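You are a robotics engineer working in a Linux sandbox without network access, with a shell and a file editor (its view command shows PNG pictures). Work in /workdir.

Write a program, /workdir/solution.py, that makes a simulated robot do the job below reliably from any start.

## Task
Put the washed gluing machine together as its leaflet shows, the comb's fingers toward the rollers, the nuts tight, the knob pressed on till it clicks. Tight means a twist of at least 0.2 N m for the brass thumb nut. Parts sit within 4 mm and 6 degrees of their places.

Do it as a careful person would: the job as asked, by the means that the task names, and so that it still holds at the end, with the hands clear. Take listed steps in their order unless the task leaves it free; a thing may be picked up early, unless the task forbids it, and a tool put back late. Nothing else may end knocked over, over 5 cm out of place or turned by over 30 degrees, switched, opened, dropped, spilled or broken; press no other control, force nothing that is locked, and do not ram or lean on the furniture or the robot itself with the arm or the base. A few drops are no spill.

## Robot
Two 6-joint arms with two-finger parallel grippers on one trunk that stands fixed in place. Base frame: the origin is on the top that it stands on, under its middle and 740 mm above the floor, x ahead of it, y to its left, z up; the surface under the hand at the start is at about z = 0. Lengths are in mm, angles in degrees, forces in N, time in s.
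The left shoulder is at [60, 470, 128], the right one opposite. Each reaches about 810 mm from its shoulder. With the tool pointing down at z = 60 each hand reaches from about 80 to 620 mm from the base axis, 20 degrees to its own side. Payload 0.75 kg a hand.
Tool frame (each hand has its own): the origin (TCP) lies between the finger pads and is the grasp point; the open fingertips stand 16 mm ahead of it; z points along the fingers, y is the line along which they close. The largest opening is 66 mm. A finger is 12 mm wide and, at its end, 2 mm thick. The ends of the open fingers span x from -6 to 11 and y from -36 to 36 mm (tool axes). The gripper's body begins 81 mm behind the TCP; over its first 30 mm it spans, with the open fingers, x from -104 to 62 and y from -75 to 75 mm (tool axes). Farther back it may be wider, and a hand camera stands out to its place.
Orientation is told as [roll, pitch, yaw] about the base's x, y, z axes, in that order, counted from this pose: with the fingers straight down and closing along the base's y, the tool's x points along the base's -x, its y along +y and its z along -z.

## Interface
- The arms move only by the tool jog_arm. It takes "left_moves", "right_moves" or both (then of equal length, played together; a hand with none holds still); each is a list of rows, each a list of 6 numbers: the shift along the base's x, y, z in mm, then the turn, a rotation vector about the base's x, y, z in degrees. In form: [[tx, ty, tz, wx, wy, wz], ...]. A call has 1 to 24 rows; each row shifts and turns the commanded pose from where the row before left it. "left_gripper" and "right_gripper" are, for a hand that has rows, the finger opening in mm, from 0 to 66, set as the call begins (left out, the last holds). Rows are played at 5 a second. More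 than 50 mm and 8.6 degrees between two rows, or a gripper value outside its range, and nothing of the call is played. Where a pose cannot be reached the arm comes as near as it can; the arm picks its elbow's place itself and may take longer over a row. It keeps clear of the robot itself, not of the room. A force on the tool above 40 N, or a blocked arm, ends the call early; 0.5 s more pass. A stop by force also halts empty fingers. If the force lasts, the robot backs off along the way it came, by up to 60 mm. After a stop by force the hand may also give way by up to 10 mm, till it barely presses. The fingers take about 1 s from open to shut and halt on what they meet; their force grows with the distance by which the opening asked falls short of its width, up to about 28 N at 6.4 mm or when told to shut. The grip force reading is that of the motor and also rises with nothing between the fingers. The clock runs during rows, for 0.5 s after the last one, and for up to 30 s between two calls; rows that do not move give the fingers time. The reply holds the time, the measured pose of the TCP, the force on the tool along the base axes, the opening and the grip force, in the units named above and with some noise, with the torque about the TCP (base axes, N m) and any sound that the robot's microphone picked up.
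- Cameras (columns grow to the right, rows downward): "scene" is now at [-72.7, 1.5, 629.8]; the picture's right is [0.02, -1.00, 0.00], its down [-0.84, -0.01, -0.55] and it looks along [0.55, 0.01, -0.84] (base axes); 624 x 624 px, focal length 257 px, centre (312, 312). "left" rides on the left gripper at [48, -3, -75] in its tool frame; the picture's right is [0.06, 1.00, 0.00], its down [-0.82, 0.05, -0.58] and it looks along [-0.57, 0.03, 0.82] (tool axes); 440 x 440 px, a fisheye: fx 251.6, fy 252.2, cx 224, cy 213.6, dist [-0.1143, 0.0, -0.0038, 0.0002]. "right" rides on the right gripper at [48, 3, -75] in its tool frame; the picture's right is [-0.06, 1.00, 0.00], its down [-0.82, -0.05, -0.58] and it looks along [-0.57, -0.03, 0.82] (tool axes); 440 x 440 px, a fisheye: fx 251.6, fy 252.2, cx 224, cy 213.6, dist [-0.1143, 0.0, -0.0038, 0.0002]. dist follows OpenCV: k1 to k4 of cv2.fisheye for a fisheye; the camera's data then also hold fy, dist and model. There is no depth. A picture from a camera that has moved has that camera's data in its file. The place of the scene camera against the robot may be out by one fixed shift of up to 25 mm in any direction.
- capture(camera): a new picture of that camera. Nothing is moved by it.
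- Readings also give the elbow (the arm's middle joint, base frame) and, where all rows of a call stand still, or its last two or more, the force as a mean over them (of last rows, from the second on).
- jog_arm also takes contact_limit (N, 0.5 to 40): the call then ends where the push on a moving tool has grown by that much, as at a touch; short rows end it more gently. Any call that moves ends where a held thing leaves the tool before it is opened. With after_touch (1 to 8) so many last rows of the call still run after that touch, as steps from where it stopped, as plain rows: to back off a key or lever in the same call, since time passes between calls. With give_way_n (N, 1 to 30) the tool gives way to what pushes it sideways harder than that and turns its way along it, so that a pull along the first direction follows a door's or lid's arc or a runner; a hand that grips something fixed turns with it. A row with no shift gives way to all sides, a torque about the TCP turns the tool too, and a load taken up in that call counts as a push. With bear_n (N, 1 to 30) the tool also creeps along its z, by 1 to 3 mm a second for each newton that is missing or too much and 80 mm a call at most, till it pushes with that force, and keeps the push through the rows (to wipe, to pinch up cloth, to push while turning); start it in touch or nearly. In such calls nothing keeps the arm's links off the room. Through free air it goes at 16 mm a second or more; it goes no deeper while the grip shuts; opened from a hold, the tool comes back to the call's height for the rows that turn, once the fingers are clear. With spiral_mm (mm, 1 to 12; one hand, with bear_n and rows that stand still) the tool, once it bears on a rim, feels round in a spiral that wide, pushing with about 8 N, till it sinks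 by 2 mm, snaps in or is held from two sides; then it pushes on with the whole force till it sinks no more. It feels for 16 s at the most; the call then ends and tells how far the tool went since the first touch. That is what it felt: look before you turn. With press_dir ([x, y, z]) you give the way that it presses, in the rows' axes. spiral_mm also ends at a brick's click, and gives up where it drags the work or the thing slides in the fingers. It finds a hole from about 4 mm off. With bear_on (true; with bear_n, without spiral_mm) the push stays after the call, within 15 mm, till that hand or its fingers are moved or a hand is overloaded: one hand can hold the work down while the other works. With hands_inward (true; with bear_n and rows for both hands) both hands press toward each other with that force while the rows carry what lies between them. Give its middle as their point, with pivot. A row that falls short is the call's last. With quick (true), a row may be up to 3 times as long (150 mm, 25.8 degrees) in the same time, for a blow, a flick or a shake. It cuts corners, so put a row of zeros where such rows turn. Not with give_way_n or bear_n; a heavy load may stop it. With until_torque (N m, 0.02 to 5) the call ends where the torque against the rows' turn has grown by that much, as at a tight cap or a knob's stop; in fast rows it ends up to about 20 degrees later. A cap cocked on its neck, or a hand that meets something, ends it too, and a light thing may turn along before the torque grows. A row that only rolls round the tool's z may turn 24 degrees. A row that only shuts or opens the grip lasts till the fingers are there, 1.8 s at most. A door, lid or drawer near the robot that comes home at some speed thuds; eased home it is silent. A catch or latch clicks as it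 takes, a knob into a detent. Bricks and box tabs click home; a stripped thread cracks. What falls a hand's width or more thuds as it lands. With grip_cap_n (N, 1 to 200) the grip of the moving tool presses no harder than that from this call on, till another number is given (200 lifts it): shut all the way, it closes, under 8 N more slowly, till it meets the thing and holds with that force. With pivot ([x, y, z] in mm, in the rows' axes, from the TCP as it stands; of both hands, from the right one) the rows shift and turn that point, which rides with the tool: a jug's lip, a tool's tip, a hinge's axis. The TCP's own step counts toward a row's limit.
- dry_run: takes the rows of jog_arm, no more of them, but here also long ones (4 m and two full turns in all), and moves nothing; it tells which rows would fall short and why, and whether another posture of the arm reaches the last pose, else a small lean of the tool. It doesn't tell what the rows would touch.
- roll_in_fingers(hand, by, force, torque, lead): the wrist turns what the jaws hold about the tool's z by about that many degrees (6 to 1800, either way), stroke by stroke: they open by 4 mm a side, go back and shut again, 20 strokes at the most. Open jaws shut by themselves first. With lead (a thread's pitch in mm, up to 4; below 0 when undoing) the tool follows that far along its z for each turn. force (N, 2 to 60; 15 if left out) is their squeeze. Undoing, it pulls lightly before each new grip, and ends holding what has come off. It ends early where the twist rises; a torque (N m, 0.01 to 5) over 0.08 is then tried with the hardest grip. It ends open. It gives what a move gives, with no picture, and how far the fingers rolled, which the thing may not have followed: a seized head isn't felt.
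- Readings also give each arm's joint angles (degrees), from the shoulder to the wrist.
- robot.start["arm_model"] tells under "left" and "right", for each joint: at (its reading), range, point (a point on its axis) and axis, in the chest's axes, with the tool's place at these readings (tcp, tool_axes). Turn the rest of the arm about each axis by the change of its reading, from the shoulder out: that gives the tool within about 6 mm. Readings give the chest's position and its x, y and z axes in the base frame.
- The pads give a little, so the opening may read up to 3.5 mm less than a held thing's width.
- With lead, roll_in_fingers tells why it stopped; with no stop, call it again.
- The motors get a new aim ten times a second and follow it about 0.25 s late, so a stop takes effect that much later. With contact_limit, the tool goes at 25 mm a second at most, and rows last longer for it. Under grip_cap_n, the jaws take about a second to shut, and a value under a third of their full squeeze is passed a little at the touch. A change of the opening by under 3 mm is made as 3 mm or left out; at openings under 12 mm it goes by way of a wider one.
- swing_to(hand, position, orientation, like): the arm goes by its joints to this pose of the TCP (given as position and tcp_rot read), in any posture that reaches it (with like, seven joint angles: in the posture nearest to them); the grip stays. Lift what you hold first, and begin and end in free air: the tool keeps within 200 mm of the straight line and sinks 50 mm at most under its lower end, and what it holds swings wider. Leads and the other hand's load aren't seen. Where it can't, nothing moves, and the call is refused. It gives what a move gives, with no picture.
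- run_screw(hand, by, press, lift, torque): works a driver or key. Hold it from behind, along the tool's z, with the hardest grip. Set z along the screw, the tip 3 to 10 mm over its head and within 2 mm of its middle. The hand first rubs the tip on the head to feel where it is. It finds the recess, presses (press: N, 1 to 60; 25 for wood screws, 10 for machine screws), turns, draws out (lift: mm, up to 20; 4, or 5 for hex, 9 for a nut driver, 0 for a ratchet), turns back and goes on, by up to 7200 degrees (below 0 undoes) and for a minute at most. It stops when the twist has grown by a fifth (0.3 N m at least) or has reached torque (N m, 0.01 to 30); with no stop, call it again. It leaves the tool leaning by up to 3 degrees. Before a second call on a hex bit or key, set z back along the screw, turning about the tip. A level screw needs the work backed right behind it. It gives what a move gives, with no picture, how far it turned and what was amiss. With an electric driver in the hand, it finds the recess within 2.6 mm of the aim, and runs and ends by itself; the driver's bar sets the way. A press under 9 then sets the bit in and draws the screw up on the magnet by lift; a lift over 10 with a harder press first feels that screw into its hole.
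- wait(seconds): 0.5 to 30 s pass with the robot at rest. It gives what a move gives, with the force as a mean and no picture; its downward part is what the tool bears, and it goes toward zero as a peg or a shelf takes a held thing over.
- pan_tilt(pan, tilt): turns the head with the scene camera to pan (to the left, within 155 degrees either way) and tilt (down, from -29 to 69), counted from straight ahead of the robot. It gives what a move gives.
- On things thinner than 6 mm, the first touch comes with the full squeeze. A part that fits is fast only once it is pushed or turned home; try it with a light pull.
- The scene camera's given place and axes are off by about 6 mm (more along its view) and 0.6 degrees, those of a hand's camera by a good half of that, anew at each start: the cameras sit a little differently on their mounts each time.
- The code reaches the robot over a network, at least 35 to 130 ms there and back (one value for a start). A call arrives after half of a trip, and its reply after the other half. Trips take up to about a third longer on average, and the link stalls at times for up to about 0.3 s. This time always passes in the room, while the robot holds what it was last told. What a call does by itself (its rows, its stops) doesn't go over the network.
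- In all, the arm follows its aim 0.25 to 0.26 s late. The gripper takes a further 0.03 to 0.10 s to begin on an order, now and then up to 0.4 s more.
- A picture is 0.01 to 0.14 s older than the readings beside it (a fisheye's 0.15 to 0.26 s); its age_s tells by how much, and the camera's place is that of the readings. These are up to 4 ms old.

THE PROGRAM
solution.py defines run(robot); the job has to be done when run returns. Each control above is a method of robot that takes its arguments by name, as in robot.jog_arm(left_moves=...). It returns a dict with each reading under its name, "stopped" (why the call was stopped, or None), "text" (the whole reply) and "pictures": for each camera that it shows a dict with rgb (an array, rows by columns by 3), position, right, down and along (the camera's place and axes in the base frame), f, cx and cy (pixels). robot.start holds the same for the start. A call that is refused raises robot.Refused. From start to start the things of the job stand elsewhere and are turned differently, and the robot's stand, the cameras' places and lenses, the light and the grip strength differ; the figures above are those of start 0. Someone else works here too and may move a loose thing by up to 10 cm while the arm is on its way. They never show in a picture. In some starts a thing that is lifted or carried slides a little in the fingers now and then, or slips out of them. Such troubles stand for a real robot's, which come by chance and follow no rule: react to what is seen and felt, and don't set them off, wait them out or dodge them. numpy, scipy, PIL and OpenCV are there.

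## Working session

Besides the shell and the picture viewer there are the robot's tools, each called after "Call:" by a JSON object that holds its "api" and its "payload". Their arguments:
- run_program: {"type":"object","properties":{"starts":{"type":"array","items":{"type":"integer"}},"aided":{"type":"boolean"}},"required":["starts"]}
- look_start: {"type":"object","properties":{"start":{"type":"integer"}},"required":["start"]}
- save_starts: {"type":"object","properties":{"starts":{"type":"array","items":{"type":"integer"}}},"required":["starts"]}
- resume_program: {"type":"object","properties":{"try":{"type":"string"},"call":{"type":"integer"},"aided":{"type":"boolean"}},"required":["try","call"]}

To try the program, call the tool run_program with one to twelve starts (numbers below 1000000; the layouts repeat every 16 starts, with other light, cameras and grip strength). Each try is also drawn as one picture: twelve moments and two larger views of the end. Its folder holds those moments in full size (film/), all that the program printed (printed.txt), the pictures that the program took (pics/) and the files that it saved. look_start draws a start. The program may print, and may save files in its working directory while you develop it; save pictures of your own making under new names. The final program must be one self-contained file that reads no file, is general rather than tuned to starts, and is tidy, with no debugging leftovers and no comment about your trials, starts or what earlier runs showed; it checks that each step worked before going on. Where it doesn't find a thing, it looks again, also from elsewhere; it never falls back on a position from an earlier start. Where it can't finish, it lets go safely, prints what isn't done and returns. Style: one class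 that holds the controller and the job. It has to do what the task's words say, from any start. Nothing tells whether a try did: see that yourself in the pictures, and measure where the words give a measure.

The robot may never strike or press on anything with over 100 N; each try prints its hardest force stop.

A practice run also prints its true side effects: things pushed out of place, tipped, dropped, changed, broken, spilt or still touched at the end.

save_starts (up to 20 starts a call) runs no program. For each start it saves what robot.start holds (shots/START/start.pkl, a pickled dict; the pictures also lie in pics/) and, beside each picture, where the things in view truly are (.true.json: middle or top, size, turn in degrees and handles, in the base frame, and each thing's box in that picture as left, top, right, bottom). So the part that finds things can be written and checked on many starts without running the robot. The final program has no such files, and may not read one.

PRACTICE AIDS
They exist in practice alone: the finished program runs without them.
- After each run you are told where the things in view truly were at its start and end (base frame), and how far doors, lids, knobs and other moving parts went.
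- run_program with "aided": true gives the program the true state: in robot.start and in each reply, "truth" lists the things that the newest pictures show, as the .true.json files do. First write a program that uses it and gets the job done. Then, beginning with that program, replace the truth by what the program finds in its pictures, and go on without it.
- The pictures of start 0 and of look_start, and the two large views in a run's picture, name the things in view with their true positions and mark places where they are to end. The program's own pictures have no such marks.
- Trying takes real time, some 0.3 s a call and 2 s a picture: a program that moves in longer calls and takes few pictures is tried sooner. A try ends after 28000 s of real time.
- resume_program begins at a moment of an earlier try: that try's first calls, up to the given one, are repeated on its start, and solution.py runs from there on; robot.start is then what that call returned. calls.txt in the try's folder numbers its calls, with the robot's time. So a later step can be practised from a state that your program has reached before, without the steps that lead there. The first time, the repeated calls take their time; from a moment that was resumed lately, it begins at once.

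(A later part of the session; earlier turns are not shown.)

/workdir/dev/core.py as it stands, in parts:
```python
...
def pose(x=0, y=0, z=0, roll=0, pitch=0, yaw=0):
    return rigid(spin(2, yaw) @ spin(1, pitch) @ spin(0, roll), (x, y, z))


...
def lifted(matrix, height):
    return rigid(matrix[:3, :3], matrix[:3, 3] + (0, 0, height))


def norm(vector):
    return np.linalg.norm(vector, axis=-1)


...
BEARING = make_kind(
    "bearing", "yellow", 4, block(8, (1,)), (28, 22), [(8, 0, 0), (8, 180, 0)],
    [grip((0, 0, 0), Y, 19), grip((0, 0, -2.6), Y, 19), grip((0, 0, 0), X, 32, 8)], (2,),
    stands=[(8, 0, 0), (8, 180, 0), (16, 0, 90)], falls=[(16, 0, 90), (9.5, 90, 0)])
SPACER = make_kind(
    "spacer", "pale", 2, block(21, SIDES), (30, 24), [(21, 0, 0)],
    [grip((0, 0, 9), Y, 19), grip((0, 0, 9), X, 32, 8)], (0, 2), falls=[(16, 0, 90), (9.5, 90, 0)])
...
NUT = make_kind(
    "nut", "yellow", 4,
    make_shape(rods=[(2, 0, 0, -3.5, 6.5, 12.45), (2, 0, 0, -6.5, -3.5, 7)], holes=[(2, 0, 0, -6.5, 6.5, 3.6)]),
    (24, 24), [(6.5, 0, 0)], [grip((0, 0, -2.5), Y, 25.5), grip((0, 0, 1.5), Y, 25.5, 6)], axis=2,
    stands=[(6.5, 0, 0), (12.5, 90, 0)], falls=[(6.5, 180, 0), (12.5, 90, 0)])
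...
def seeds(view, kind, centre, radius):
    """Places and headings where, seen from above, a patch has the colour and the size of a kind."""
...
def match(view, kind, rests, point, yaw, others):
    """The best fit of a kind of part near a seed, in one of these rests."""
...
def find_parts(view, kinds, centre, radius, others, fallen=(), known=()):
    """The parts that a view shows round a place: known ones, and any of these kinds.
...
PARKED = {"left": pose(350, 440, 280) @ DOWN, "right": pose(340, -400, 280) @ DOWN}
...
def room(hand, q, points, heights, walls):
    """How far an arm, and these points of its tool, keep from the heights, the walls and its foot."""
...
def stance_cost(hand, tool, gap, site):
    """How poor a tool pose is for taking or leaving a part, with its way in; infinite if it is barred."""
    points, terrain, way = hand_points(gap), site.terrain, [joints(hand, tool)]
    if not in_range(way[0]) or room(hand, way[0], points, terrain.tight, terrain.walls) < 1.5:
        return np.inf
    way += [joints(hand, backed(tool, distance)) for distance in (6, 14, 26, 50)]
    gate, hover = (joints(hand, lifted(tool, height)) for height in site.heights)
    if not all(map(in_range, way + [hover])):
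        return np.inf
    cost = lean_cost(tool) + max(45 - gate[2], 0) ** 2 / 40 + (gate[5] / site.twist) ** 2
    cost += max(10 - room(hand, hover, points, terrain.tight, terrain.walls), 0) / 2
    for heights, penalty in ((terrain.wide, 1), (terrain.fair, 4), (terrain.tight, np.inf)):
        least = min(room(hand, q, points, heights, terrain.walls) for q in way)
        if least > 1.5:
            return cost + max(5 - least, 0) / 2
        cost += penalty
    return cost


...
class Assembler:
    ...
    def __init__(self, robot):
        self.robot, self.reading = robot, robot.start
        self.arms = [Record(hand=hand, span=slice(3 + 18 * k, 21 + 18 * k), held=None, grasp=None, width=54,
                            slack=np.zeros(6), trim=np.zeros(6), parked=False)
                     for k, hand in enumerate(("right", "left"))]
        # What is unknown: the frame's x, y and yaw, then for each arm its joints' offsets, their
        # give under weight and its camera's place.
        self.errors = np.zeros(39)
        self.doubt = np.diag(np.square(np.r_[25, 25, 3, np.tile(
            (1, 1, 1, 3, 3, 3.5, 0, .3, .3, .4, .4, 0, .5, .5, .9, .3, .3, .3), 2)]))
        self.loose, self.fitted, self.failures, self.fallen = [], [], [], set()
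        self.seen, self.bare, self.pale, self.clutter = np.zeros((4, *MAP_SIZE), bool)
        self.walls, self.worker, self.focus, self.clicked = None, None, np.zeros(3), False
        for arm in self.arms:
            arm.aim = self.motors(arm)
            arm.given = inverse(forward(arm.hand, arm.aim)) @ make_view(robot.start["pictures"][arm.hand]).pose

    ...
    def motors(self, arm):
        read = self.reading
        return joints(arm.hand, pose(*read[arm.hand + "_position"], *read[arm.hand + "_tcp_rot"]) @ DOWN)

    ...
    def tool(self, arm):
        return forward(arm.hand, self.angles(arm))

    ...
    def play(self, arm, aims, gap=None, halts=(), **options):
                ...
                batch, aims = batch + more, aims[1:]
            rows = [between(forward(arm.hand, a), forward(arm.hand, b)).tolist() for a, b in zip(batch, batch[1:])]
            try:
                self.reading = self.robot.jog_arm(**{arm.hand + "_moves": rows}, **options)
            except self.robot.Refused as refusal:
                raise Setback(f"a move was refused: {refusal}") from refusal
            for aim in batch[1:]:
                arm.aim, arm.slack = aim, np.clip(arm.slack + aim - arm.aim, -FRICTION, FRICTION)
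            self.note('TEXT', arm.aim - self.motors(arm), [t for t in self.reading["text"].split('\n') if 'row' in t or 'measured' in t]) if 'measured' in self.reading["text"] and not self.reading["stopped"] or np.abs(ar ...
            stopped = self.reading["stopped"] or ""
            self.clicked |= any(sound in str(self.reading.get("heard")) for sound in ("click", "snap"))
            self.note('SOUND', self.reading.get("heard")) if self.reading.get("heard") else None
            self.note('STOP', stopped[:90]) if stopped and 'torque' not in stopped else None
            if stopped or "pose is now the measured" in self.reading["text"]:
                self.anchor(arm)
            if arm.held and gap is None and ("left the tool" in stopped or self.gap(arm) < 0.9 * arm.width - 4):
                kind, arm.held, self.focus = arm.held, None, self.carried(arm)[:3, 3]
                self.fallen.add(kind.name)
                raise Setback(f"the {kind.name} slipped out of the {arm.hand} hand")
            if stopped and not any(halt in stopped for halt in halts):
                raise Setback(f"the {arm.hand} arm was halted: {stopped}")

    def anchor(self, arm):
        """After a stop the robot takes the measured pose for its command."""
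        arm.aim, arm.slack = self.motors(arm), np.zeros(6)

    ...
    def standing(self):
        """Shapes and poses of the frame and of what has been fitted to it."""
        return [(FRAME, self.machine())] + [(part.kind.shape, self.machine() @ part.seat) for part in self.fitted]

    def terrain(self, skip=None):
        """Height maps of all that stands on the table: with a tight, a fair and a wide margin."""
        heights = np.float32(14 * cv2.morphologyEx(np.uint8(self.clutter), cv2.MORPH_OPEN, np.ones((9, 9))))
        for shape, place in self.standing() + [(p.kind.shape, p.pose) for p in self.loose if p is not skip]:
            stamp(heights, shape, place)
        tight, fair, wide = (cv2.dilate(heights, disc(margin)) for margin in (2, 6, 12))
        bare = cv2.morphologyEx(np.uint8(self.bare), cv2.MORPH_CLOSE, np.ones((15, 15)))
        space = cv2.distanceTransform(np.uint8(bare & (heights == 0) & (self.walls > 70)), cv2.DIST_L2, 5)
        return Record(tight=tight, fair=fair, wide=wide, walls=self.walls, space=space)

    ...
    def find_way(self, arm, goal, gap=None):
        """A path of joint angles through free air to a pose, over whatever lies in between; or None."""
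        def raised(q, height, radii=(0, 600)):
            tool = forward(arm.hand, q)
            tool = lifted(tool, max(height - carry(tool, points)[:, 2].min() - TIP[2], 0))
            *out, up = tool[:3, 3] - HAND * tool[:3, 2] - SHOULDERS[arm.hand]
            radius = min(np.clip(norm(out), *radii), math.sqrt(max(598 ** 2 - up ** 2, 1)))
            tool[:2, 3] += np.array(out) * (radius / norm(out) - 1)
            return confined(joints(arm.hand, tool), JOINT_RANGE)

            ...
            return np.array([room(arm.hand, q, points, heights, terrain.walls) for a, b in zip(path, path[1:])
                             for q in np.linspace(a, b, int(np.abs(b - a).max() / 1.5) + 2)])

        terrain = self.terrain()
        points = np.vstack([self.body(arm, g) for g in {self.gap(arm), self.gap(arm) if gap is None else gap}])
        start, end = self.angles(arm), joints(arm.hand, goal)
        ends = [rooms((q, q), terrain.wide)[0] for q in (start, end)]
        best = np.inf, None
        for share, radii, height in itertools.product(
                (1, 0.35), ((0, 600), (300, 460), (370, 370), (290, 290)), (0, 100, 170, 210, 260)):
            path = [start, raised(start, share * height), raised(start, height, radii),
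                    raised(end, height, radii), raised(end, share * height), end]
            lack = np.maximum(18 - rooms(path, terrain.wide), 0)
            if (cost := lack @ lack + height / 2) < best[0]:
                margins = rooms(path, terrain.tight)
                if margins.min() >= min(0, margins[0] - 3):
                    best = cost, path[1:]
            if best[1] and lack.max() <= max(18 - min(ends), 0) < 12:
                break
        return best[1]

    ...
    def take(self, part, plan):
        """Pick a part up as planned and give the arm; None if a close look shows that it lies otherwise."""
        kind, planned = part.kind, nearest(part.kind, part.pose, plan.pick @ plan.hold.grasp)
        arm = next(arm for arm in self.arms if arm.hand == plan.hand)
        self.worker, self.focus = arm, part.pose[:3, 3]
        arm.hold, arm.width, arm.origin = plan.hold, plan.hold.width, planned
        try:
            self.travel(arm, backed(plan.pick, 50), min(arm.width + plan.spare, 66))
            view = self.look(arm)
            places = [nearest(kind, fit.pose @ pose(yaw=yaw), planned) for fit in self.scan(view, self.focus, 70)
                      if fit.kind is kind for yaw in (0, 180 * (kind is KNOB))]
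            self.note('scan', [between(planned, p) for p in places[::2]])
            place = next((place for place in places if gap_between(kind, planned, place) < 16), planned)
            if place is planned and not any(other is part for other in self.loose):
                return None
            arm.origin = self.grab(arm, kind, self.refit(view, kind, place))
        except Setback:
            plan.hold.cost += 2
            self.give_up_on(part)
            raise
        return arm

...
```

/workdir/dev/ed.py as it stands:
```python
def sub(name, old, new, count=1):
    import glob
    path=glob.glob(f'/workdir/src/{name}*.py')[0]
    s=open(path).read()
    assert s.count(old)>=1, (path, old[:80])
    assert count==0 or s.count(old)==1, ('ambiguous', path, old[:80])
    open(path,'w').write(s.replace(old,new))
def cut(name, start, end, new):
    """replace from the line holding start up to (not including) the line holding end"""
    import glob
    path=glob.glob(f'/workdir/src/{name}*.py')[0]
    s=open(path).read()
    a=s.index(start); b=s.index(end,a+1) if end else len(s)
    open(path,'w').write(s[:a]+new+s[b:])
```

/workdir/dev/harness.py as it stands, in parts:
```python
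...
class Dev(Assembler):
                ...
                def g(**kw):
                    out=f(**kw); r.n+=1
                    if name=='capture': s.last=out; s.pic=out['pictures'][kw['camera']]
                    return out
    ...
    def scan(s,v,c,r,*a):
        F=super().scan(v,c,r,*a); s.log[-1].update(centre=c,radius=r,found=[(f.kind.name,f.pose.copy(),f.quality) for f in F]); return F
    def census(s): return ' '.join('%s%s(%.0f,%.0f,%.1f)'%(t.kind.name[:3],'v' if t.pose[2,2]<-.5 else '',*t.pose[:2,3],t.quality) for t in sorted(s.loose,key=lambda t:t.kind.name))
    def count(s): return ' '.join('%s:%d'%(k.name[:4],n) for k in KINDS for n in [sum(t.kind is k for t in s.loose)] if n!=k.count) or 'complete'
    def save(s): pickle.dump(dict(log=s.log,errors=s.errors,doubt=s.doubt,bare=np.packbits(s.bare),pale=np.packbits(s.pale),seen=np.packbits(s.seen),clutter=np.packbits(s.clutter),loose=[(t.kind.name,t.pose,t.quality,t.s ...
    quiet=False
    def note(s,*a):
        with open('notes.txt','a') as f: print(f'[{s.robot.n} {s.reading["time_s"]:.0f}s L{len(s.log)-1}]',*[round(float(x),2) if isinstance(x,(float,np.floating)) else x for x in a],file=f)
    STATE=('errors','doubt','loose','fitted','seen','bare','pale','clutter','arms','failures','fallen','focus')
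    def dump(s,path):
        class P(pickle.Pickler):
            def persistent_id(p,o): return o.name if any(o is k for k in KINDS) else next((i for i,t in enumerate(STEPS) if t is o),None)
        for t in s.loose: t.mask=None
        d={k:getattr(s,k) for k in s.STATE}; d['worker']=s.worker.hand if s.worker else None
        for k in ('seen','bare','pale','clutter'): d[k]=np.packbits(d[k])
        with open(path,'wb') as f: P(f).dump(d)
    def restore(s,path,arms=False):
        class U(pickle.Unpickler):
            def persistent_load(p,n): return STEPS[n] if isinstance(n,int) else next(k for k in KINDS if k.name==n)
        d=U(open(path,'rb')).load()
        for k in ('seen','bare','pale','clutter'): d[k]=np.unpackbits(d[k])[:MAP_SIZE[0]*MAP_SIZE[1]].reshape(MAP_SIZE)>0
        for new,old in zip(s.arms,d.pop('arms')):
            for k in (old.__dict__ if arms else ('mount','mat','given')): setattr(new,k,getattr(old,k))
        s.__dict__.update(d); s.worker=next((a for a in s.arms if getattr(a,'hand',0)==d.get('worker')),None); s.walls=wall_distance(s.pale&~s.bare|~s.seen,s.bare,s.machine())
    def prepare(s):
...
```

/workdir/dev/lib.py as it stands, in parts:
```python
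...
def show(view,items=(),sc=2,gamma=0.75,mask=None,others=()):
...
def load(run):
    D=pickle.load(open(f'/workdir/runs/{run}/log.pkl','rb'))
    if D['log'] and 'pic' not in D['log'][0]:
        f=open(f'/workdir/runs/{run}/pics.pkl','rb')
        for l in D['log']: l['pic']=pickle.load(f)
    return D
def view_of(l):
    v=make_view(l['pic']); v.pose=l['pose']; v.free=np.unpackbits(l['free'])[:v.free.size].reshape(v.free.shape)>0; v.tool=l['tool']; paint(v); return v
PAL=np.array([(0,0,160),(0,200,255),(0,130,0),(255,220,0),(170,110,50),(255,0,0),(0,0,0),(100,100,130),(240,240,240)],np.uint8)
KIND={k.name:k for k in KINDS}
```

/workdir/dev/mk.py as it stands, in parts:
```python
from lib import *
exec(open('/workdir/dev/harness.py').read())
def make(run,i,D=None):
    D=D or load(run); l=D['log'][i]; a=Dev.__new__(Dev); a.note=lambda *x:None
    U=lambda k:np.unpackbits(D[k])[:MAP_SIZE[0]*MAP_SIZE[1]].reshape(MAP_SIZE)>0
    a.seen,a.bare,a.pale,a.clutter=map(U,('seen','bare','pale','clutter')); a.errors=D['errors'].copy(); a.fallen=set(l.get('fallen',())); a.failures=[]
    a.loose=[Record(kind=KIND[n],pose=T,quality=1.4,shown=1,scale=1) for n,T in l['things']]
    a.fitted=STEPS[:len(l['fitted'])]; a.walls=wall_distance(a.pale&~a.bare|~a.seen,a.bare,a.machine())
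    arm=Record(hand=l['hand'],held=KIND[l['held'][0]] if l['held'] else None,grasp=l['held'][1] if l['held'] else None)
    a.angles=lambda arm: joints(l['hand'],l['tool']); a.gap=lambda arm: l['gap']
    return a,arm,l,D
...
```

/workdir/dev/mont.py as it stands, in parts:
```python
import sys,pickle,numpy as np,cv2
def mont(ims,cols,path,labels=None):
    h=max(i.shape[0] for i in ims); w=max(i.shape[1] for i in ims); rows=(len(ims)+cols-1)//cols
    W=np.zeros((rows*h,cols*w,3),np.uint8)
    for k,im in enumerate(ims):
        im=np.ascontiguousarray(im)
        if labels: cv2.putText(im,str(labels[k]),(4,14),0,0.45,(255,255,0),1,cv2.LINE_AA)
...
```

```bash
cd /workdir/dev && python - <<'EOF'
from ed import *
sub('50','''        for share, radii, height in itertools.product(
                (1, 0.35), ((0, 600), (300, 460), (370, 370), (290, 290)), (0, 100, 170, 210, 260)):
            path = [start, raised(start, share * height), raised(start, height, radii),
                    raised(end, height, radii), raised(end, share * height), end]
''','''        for swing, share, radii, height in itertools.product(
                (0, 0.3), (1, 0.35), ((0, 600), (300, 460), (370, 370), (290, 290)), (0, 100, 170, 210, 260)):
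            ahead = swing * (end - start) * (1, 0, 0, 0, 0, 1)
            path = [start, raised(start, share * height), raised(start + ahead, height, radii),
                    raised(end - ahead, height, radii), raised(end, share * height), end]
''')
sub('50','''            if stopped or "pose is now the measured" in self.reading["text"]:
                self.anchor(arm)
''','''            if stopped or any(word in self.reading["text"] for word in ("pose is now the measured", "out of reach")):
                self.anchor(arm)
''')
sub('50','''            if stopped and not any(halt in stopped for halt in halts):
''','''            if "meet the robot's body" in self.reading["text"]:
                stopped = "it would meet the robot's body"
            if stopped and not any(halt in stopped for halt in halts):
''')
sub('50','''            self.note('TEXT', arm.aim - self.motors(arm), [t for t in self.reading["text"].split('\\n') if 'row' in t or 'measured' in t]) if 'measured' in self.reading["text"] and not self.reading["stopped"] or np.abs''','''            self.note('TEXT', arm.aim - self.motors(arm), [t for t in self.reading["text"].split('\\n') if 'row' in t or 'measured' in t]) if ('measured' in self.reading["text"] or 'out of reach' in self.reading["text"]) and not self.reading["stopped"] or np.abs''')
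sub('50','''        self.loose, self.fitted, self.failures, self.fallen = [], [], [], set()
''','''        self.loose, self.fitted, self.failures, self.tried, self.fallen = [], [], [], [], set()
''')
sub('50','''walls=self.walls, space=space)''','''walls=self.walls, space=space, tried=self.tried)''')
sub('45','''    cost += max(10 - room(hand, hover''','''    cost += sum(8 for other in terrain.tried if norm(other[:3, 3] - tool[:3, 3]) < 25 and norm(other - tool)[:3] @ (1, 1, 1) < 0)
    cost += max(10 - room(hand, hover''')
sub('45','''    cost += sum(8 for other in terrain.tried if norm(other[:3, 3] - tool[:3, 3]) < 25 and norm(other - tool)[:3] @ (1, 1, 1) < 0)
''','''    cost += 8 * sum(np.allclose(other[:3], tool[:3], 0, (0.6, 0.6, 0.3, 20)) for other in terrain.tried)
''')
sub('60','''            plan.hold.cost += 2
''','''            self.tried.append(plan.pick)
''')
s=open('harness.py').read().replace("'failures','fallen'","'failures','tried','fallen'").replace("        s.__dict__.update(d);","        s.tried=[]; s.__dict__.update(d);"); open('harness.py','w').write(s)
s=open('mk.py').read().replace("a.failures=[]","a.failures=[]; a.tried=[]"); open('mk.py','w').write(s)
EOF
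cat > t1.py <<'EOF'
from mk import *
a,arm,l,D=make('041_start14',49); print(np.array(a.find_way(arm,PARKED['left'])).round())
import core
ims=[];lab=[]
for run,i,kind,P in (('2',181,BEARING,None),('2',182,BEARING,None),('10',102,NUT,None),('10',134,NUT,None),('10',108,NUT,None),('3',47,BEARING,None),('3',208,SPACER,None),('12',137,NUT,None)):
    a,arm,l,D=make('041_start'+run,i); v=view_of(l)
    t0=time.time(); F=find_parts(v,[kind],l['centre'],l['radius'],a.standing(),{kind.name}); dt=time.time()-t0
    print(run,i,'%.1fs'%dt,l['centre'].round(),l['radius'])
    for p,yaw in seeds(v,kind,l['centre'],l['radius']):
        f=match(v,kind,[lifted(r,h) for r in kind.rests+kind.falls for h in (0,9)],p,yaw,a.standing())
        print('    ',p.round(),f.pose[:3,3].round(),f.pose[2,:3].round(1),'s%.2f in%.2f ring%.2f q%.2f m%.0f sh%.2f'%(f.score,f.inner,f.ring,f.quality,f.merit,f.shown),any(norm(g.pose[:3,3]-f.pose[:3,3])<1 for g in F))
    ims.append(PAL[v.tints][:260,60:380]); lab.append(f'{run} {i}')
mont(ims,4,'/tmp/a.png',lab)
EOF
python t1.py
```

```text
[[-85.00  55.00  22.00   0.00 105.00  95.00]
 [-61.00  32.00  62.00   0.00  88.00  65.00]
 [-30.00   1.00  81.00   0.00  99.00  24.00]
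 [ -6.00  -1.00  82.00   0.00  99.00  -6.00]
 [ -6.00  -1.00  82.00   0.00  99.00  -6.00]]
2 181 1.6s [ 282.00 -119.00    0.00] 160
     [268.00 -39.00   8.00] [266.00 -40.00   8.00] [ 0.00 -0.00 -1.00] s0.91 in0.79 ring0.00 q1.69 m93 sh0.93 False
     [ 252.00 -227.00    8.00] [ 251.00 -223.00   16.00] [-1.00 -0.00  0.00] s0.31 in0.73 ring0.00 q1.04 m49 sh1.00 True
     [ 178.00 -193.00    8.00] [ 178.00 -189.00   16.00] [-1.00  0.00 -0.00] s0.38 in0.73 ring0.00 q1.11 m48 sh1.00 True
2 182 2.4s [187.00 -64.00   0.00] 160
     [ 177.00 -192.00    8.00] [ 175.00 -188.00   16.00] [-1.00  0.00 -0.00] s0.32 in0.67 ring0.00 q0.99 m47 sh1.00 False
     [273.00 -42.00   8.00] [269.00 -42.00   8.00] [ 0.00 -0.00 -1.00] s0.77 in0.77 ring0.80 q0.74 m84 sh0.90 False
     [193.00 -50.00   8.00] [191.00 -50.00  16.00] [-1.00 -0.00 -0.00] s0.32 in0.87 ring0.00 q1.19 m60 sh1.00 True
     [243.00 -68.00   8.00] [232.00 -67.00  23.00] [-0.20  1.00  0.20] s0.60 in0.60 ring0.27 q0.83 m59 sh0.80 False
     [243.00 -34.00   8.00] [246.00 -33.00   8.00] [ 0.00  0.00 -1.00] s0.49 in0.75 ring0.46 q0.78 m67 sh0.83 False
10 102 0.6s [ 360.00 -210.00   10.00] 180.0
     [ 476.00 -142.00    6.00] [ 473.00 -138.00    6.00] [-0.00 -0.00 -1.00] s0.46 in0.77 ring0.19 q1.04 m54 sh1.00 True
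     [ 238.00 -134.00    6.00] [ 241.00 -136.00   13.00] [0.00 1.00 0.00] s0.61 in0.68 ring0.17 q1.13 m39 sh0.86 False
     [ 244.00 -164.00    6.00] [ 240.00 -165.00   12.00] [ 0.00  1.00 -0.00] s0.68 in0.67 ring0.21 q1.14 m41 sh0.83 False
10 134 0.8s [ 360.00 -210.00   10.00] 180.0
     [ 476.00 -140.00    6.00] [ 476.00 -143.00    7.00] [0.00 0.00 1.00] s0.43 in0.80 ring0.08 q1.15 m51 sh1.00 True
     [ 274.00 -204.00    6.00] [ 274.00 -204.00    7.00] [-0.00  0.00 -1.00] s0.71 in0.89 ring0.00 q1.60 m82 sh0.99 False
     [ 244.00 -162.00    6.00] [ 240.00 -163.00   13.00] [ 0.00  1.00 -0.00] s0.70 in0.69 ring0.20 q1.20 m41 sh0.82 False
     [ 238.00 -134.00    6.00] [ 241.00 -133.00   13.00] [ 0.00  1.00 -0.00] s0.70 in0.68 ring0.24 q1.14 m38 sh0.81 False
10 108 0.5s [ 240.00 -141.00   21.00] 70
     [ 240.00 -135.00    6.00] [ 234.00 -133.00    6.00] [-0.00 -0.00 -1.00] s0.47 in0.32 ring0.22 q0.57 m42 sh0.63 False
     [ 242.00 -167.00    6.00] [ 233.00 -157.00    7.00] [-0.00  0.00  1.00] s0.38 in0.25 ring0.18 q0.45 m27 sh0.71 False
3 47 2.4s [ 162.00 -173.00    0.00] 160
     [ 306.00 -195.00    8.00] [ 296.00 -194.00   16.00] [-1.00  0.00  0.00] s0.32 in0.42 ring0.00 q0.74 m30 sh1.00 False
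     [ 140.00 -287.00    8.00] [ 141.00 -285.00    8.00] [ 0.00 -0.00  1.00] s0.72 in0.80 ring0.00 q1.53 m98 sh1.00 True
     [ 184.00 -325.00    8.00] [ 184.00 -323.00    8.00] [-0.00 -0.00 -1.00] s0.71 in0.64 ring0.01 q1.33 m73 sh1.00 True
     [  44.00 -197.00    8.00] [  44.00 -195.00    9.00] [0.00 1.00 0.00] s0.35 in0.61 ring0.10 q0.86 m45 sh1.00 False
     [160.00 -47.00   8.00] [162.00 -51.00   8.00] [0.00 0.00 1.00] s0.65 in0.29 ring0.10 q0.84 m49 sh1.00 False
3 208 0.8s [ 200.00 -255.00    0.00] 160
     [ 276.00 -301.00   21.00] [ 268.00 -300.00   21.00] [0.00 0.00 1.00] s0.60 in0.20 ring0.00 q0.80 m65 sh1.00 False
     [  90.00 -221.00   21.00] [  98.00 -220.00   10.00] [0.00 1.00 0.00] s0.02 in0.49 ring0.37 q0.14 m50 sh1.00 False
     [ 150.00 -213.00   21.00] [ 139.00 -201.00   10.00] [0.00 1.00 0.00] s0.03 in0.50 ring0.46 q0.07 m63 sh1.00 False
12 137 0.4s [ 215.00 -398.00    0.00] 160
     [ 257.00 -370.00    6.00] [ 262.00 -367.00    7.00] [ 0.00 -0.00  1.00] s0.76 in0.99 ring0.20 q1.46 m91 sh1.00 True
     [ 171.00 -270.00    6.00] [ 171.00 -273.00   12.00] [0.00 1.00 0.00] s0.62 in0.25 ring0.03 q0.83 m26 sh1.00 False
```

View /tmp/a.png

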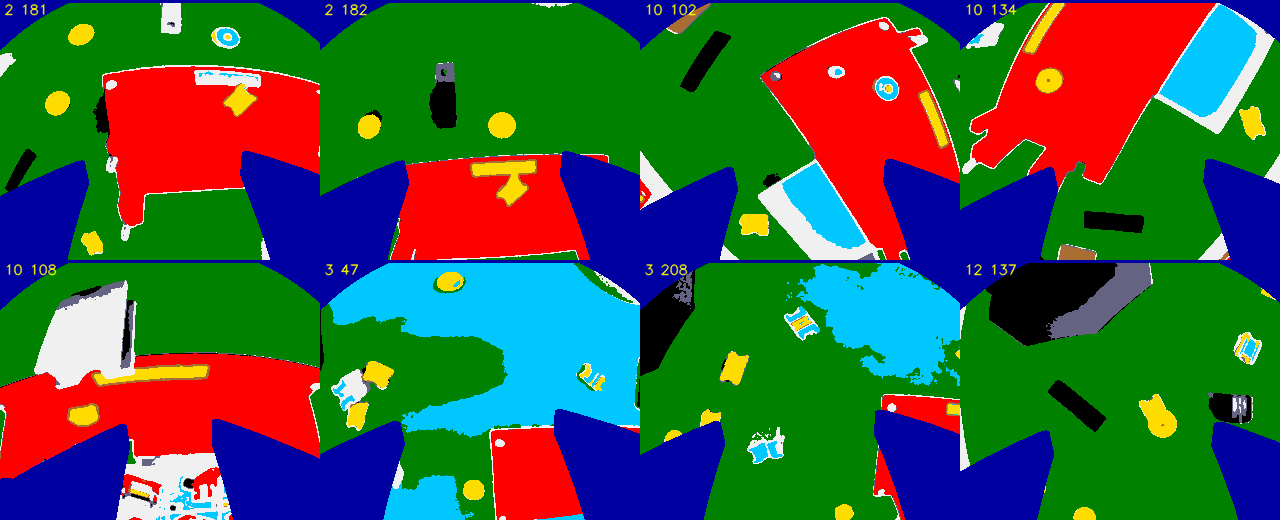

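```bash
cd /workdir/dev && python - <<'EOF'
from lib import *
ims=[];lab=[]
D=load('041_start3')
print([(n,T[:3,3].round()) for n,T in D['log'][207]['things'] if n in('spacer','pan')],[(n,T[:3,3].round()) for n,T in D['log'][-1]['things'] if n in('spacer','pan')])
for i in (8,9,10,11,12,210,211,212,213,214):
    l=D['log'][i]; v=view_of(l)
    ims.append(show(v,[(KIND[n].shape,T) for n,T,q in l.get('found',[])],0.75,gamma=1.3)[:300,15:315]); lab.append(f'{i} {l["hand"]}')
mont(ims,5,'/tmp/a.png',lab)
EOF
```

```text
[('pan', array([468.00, -54.00,  13.00])), ('spacer', array([ 269.00, -298.00,   21.00]))] [('pan', array([468.00, -54.00,  13.00])), ('spacer', array([ 269.00, -300.00,   21.00]))]
```

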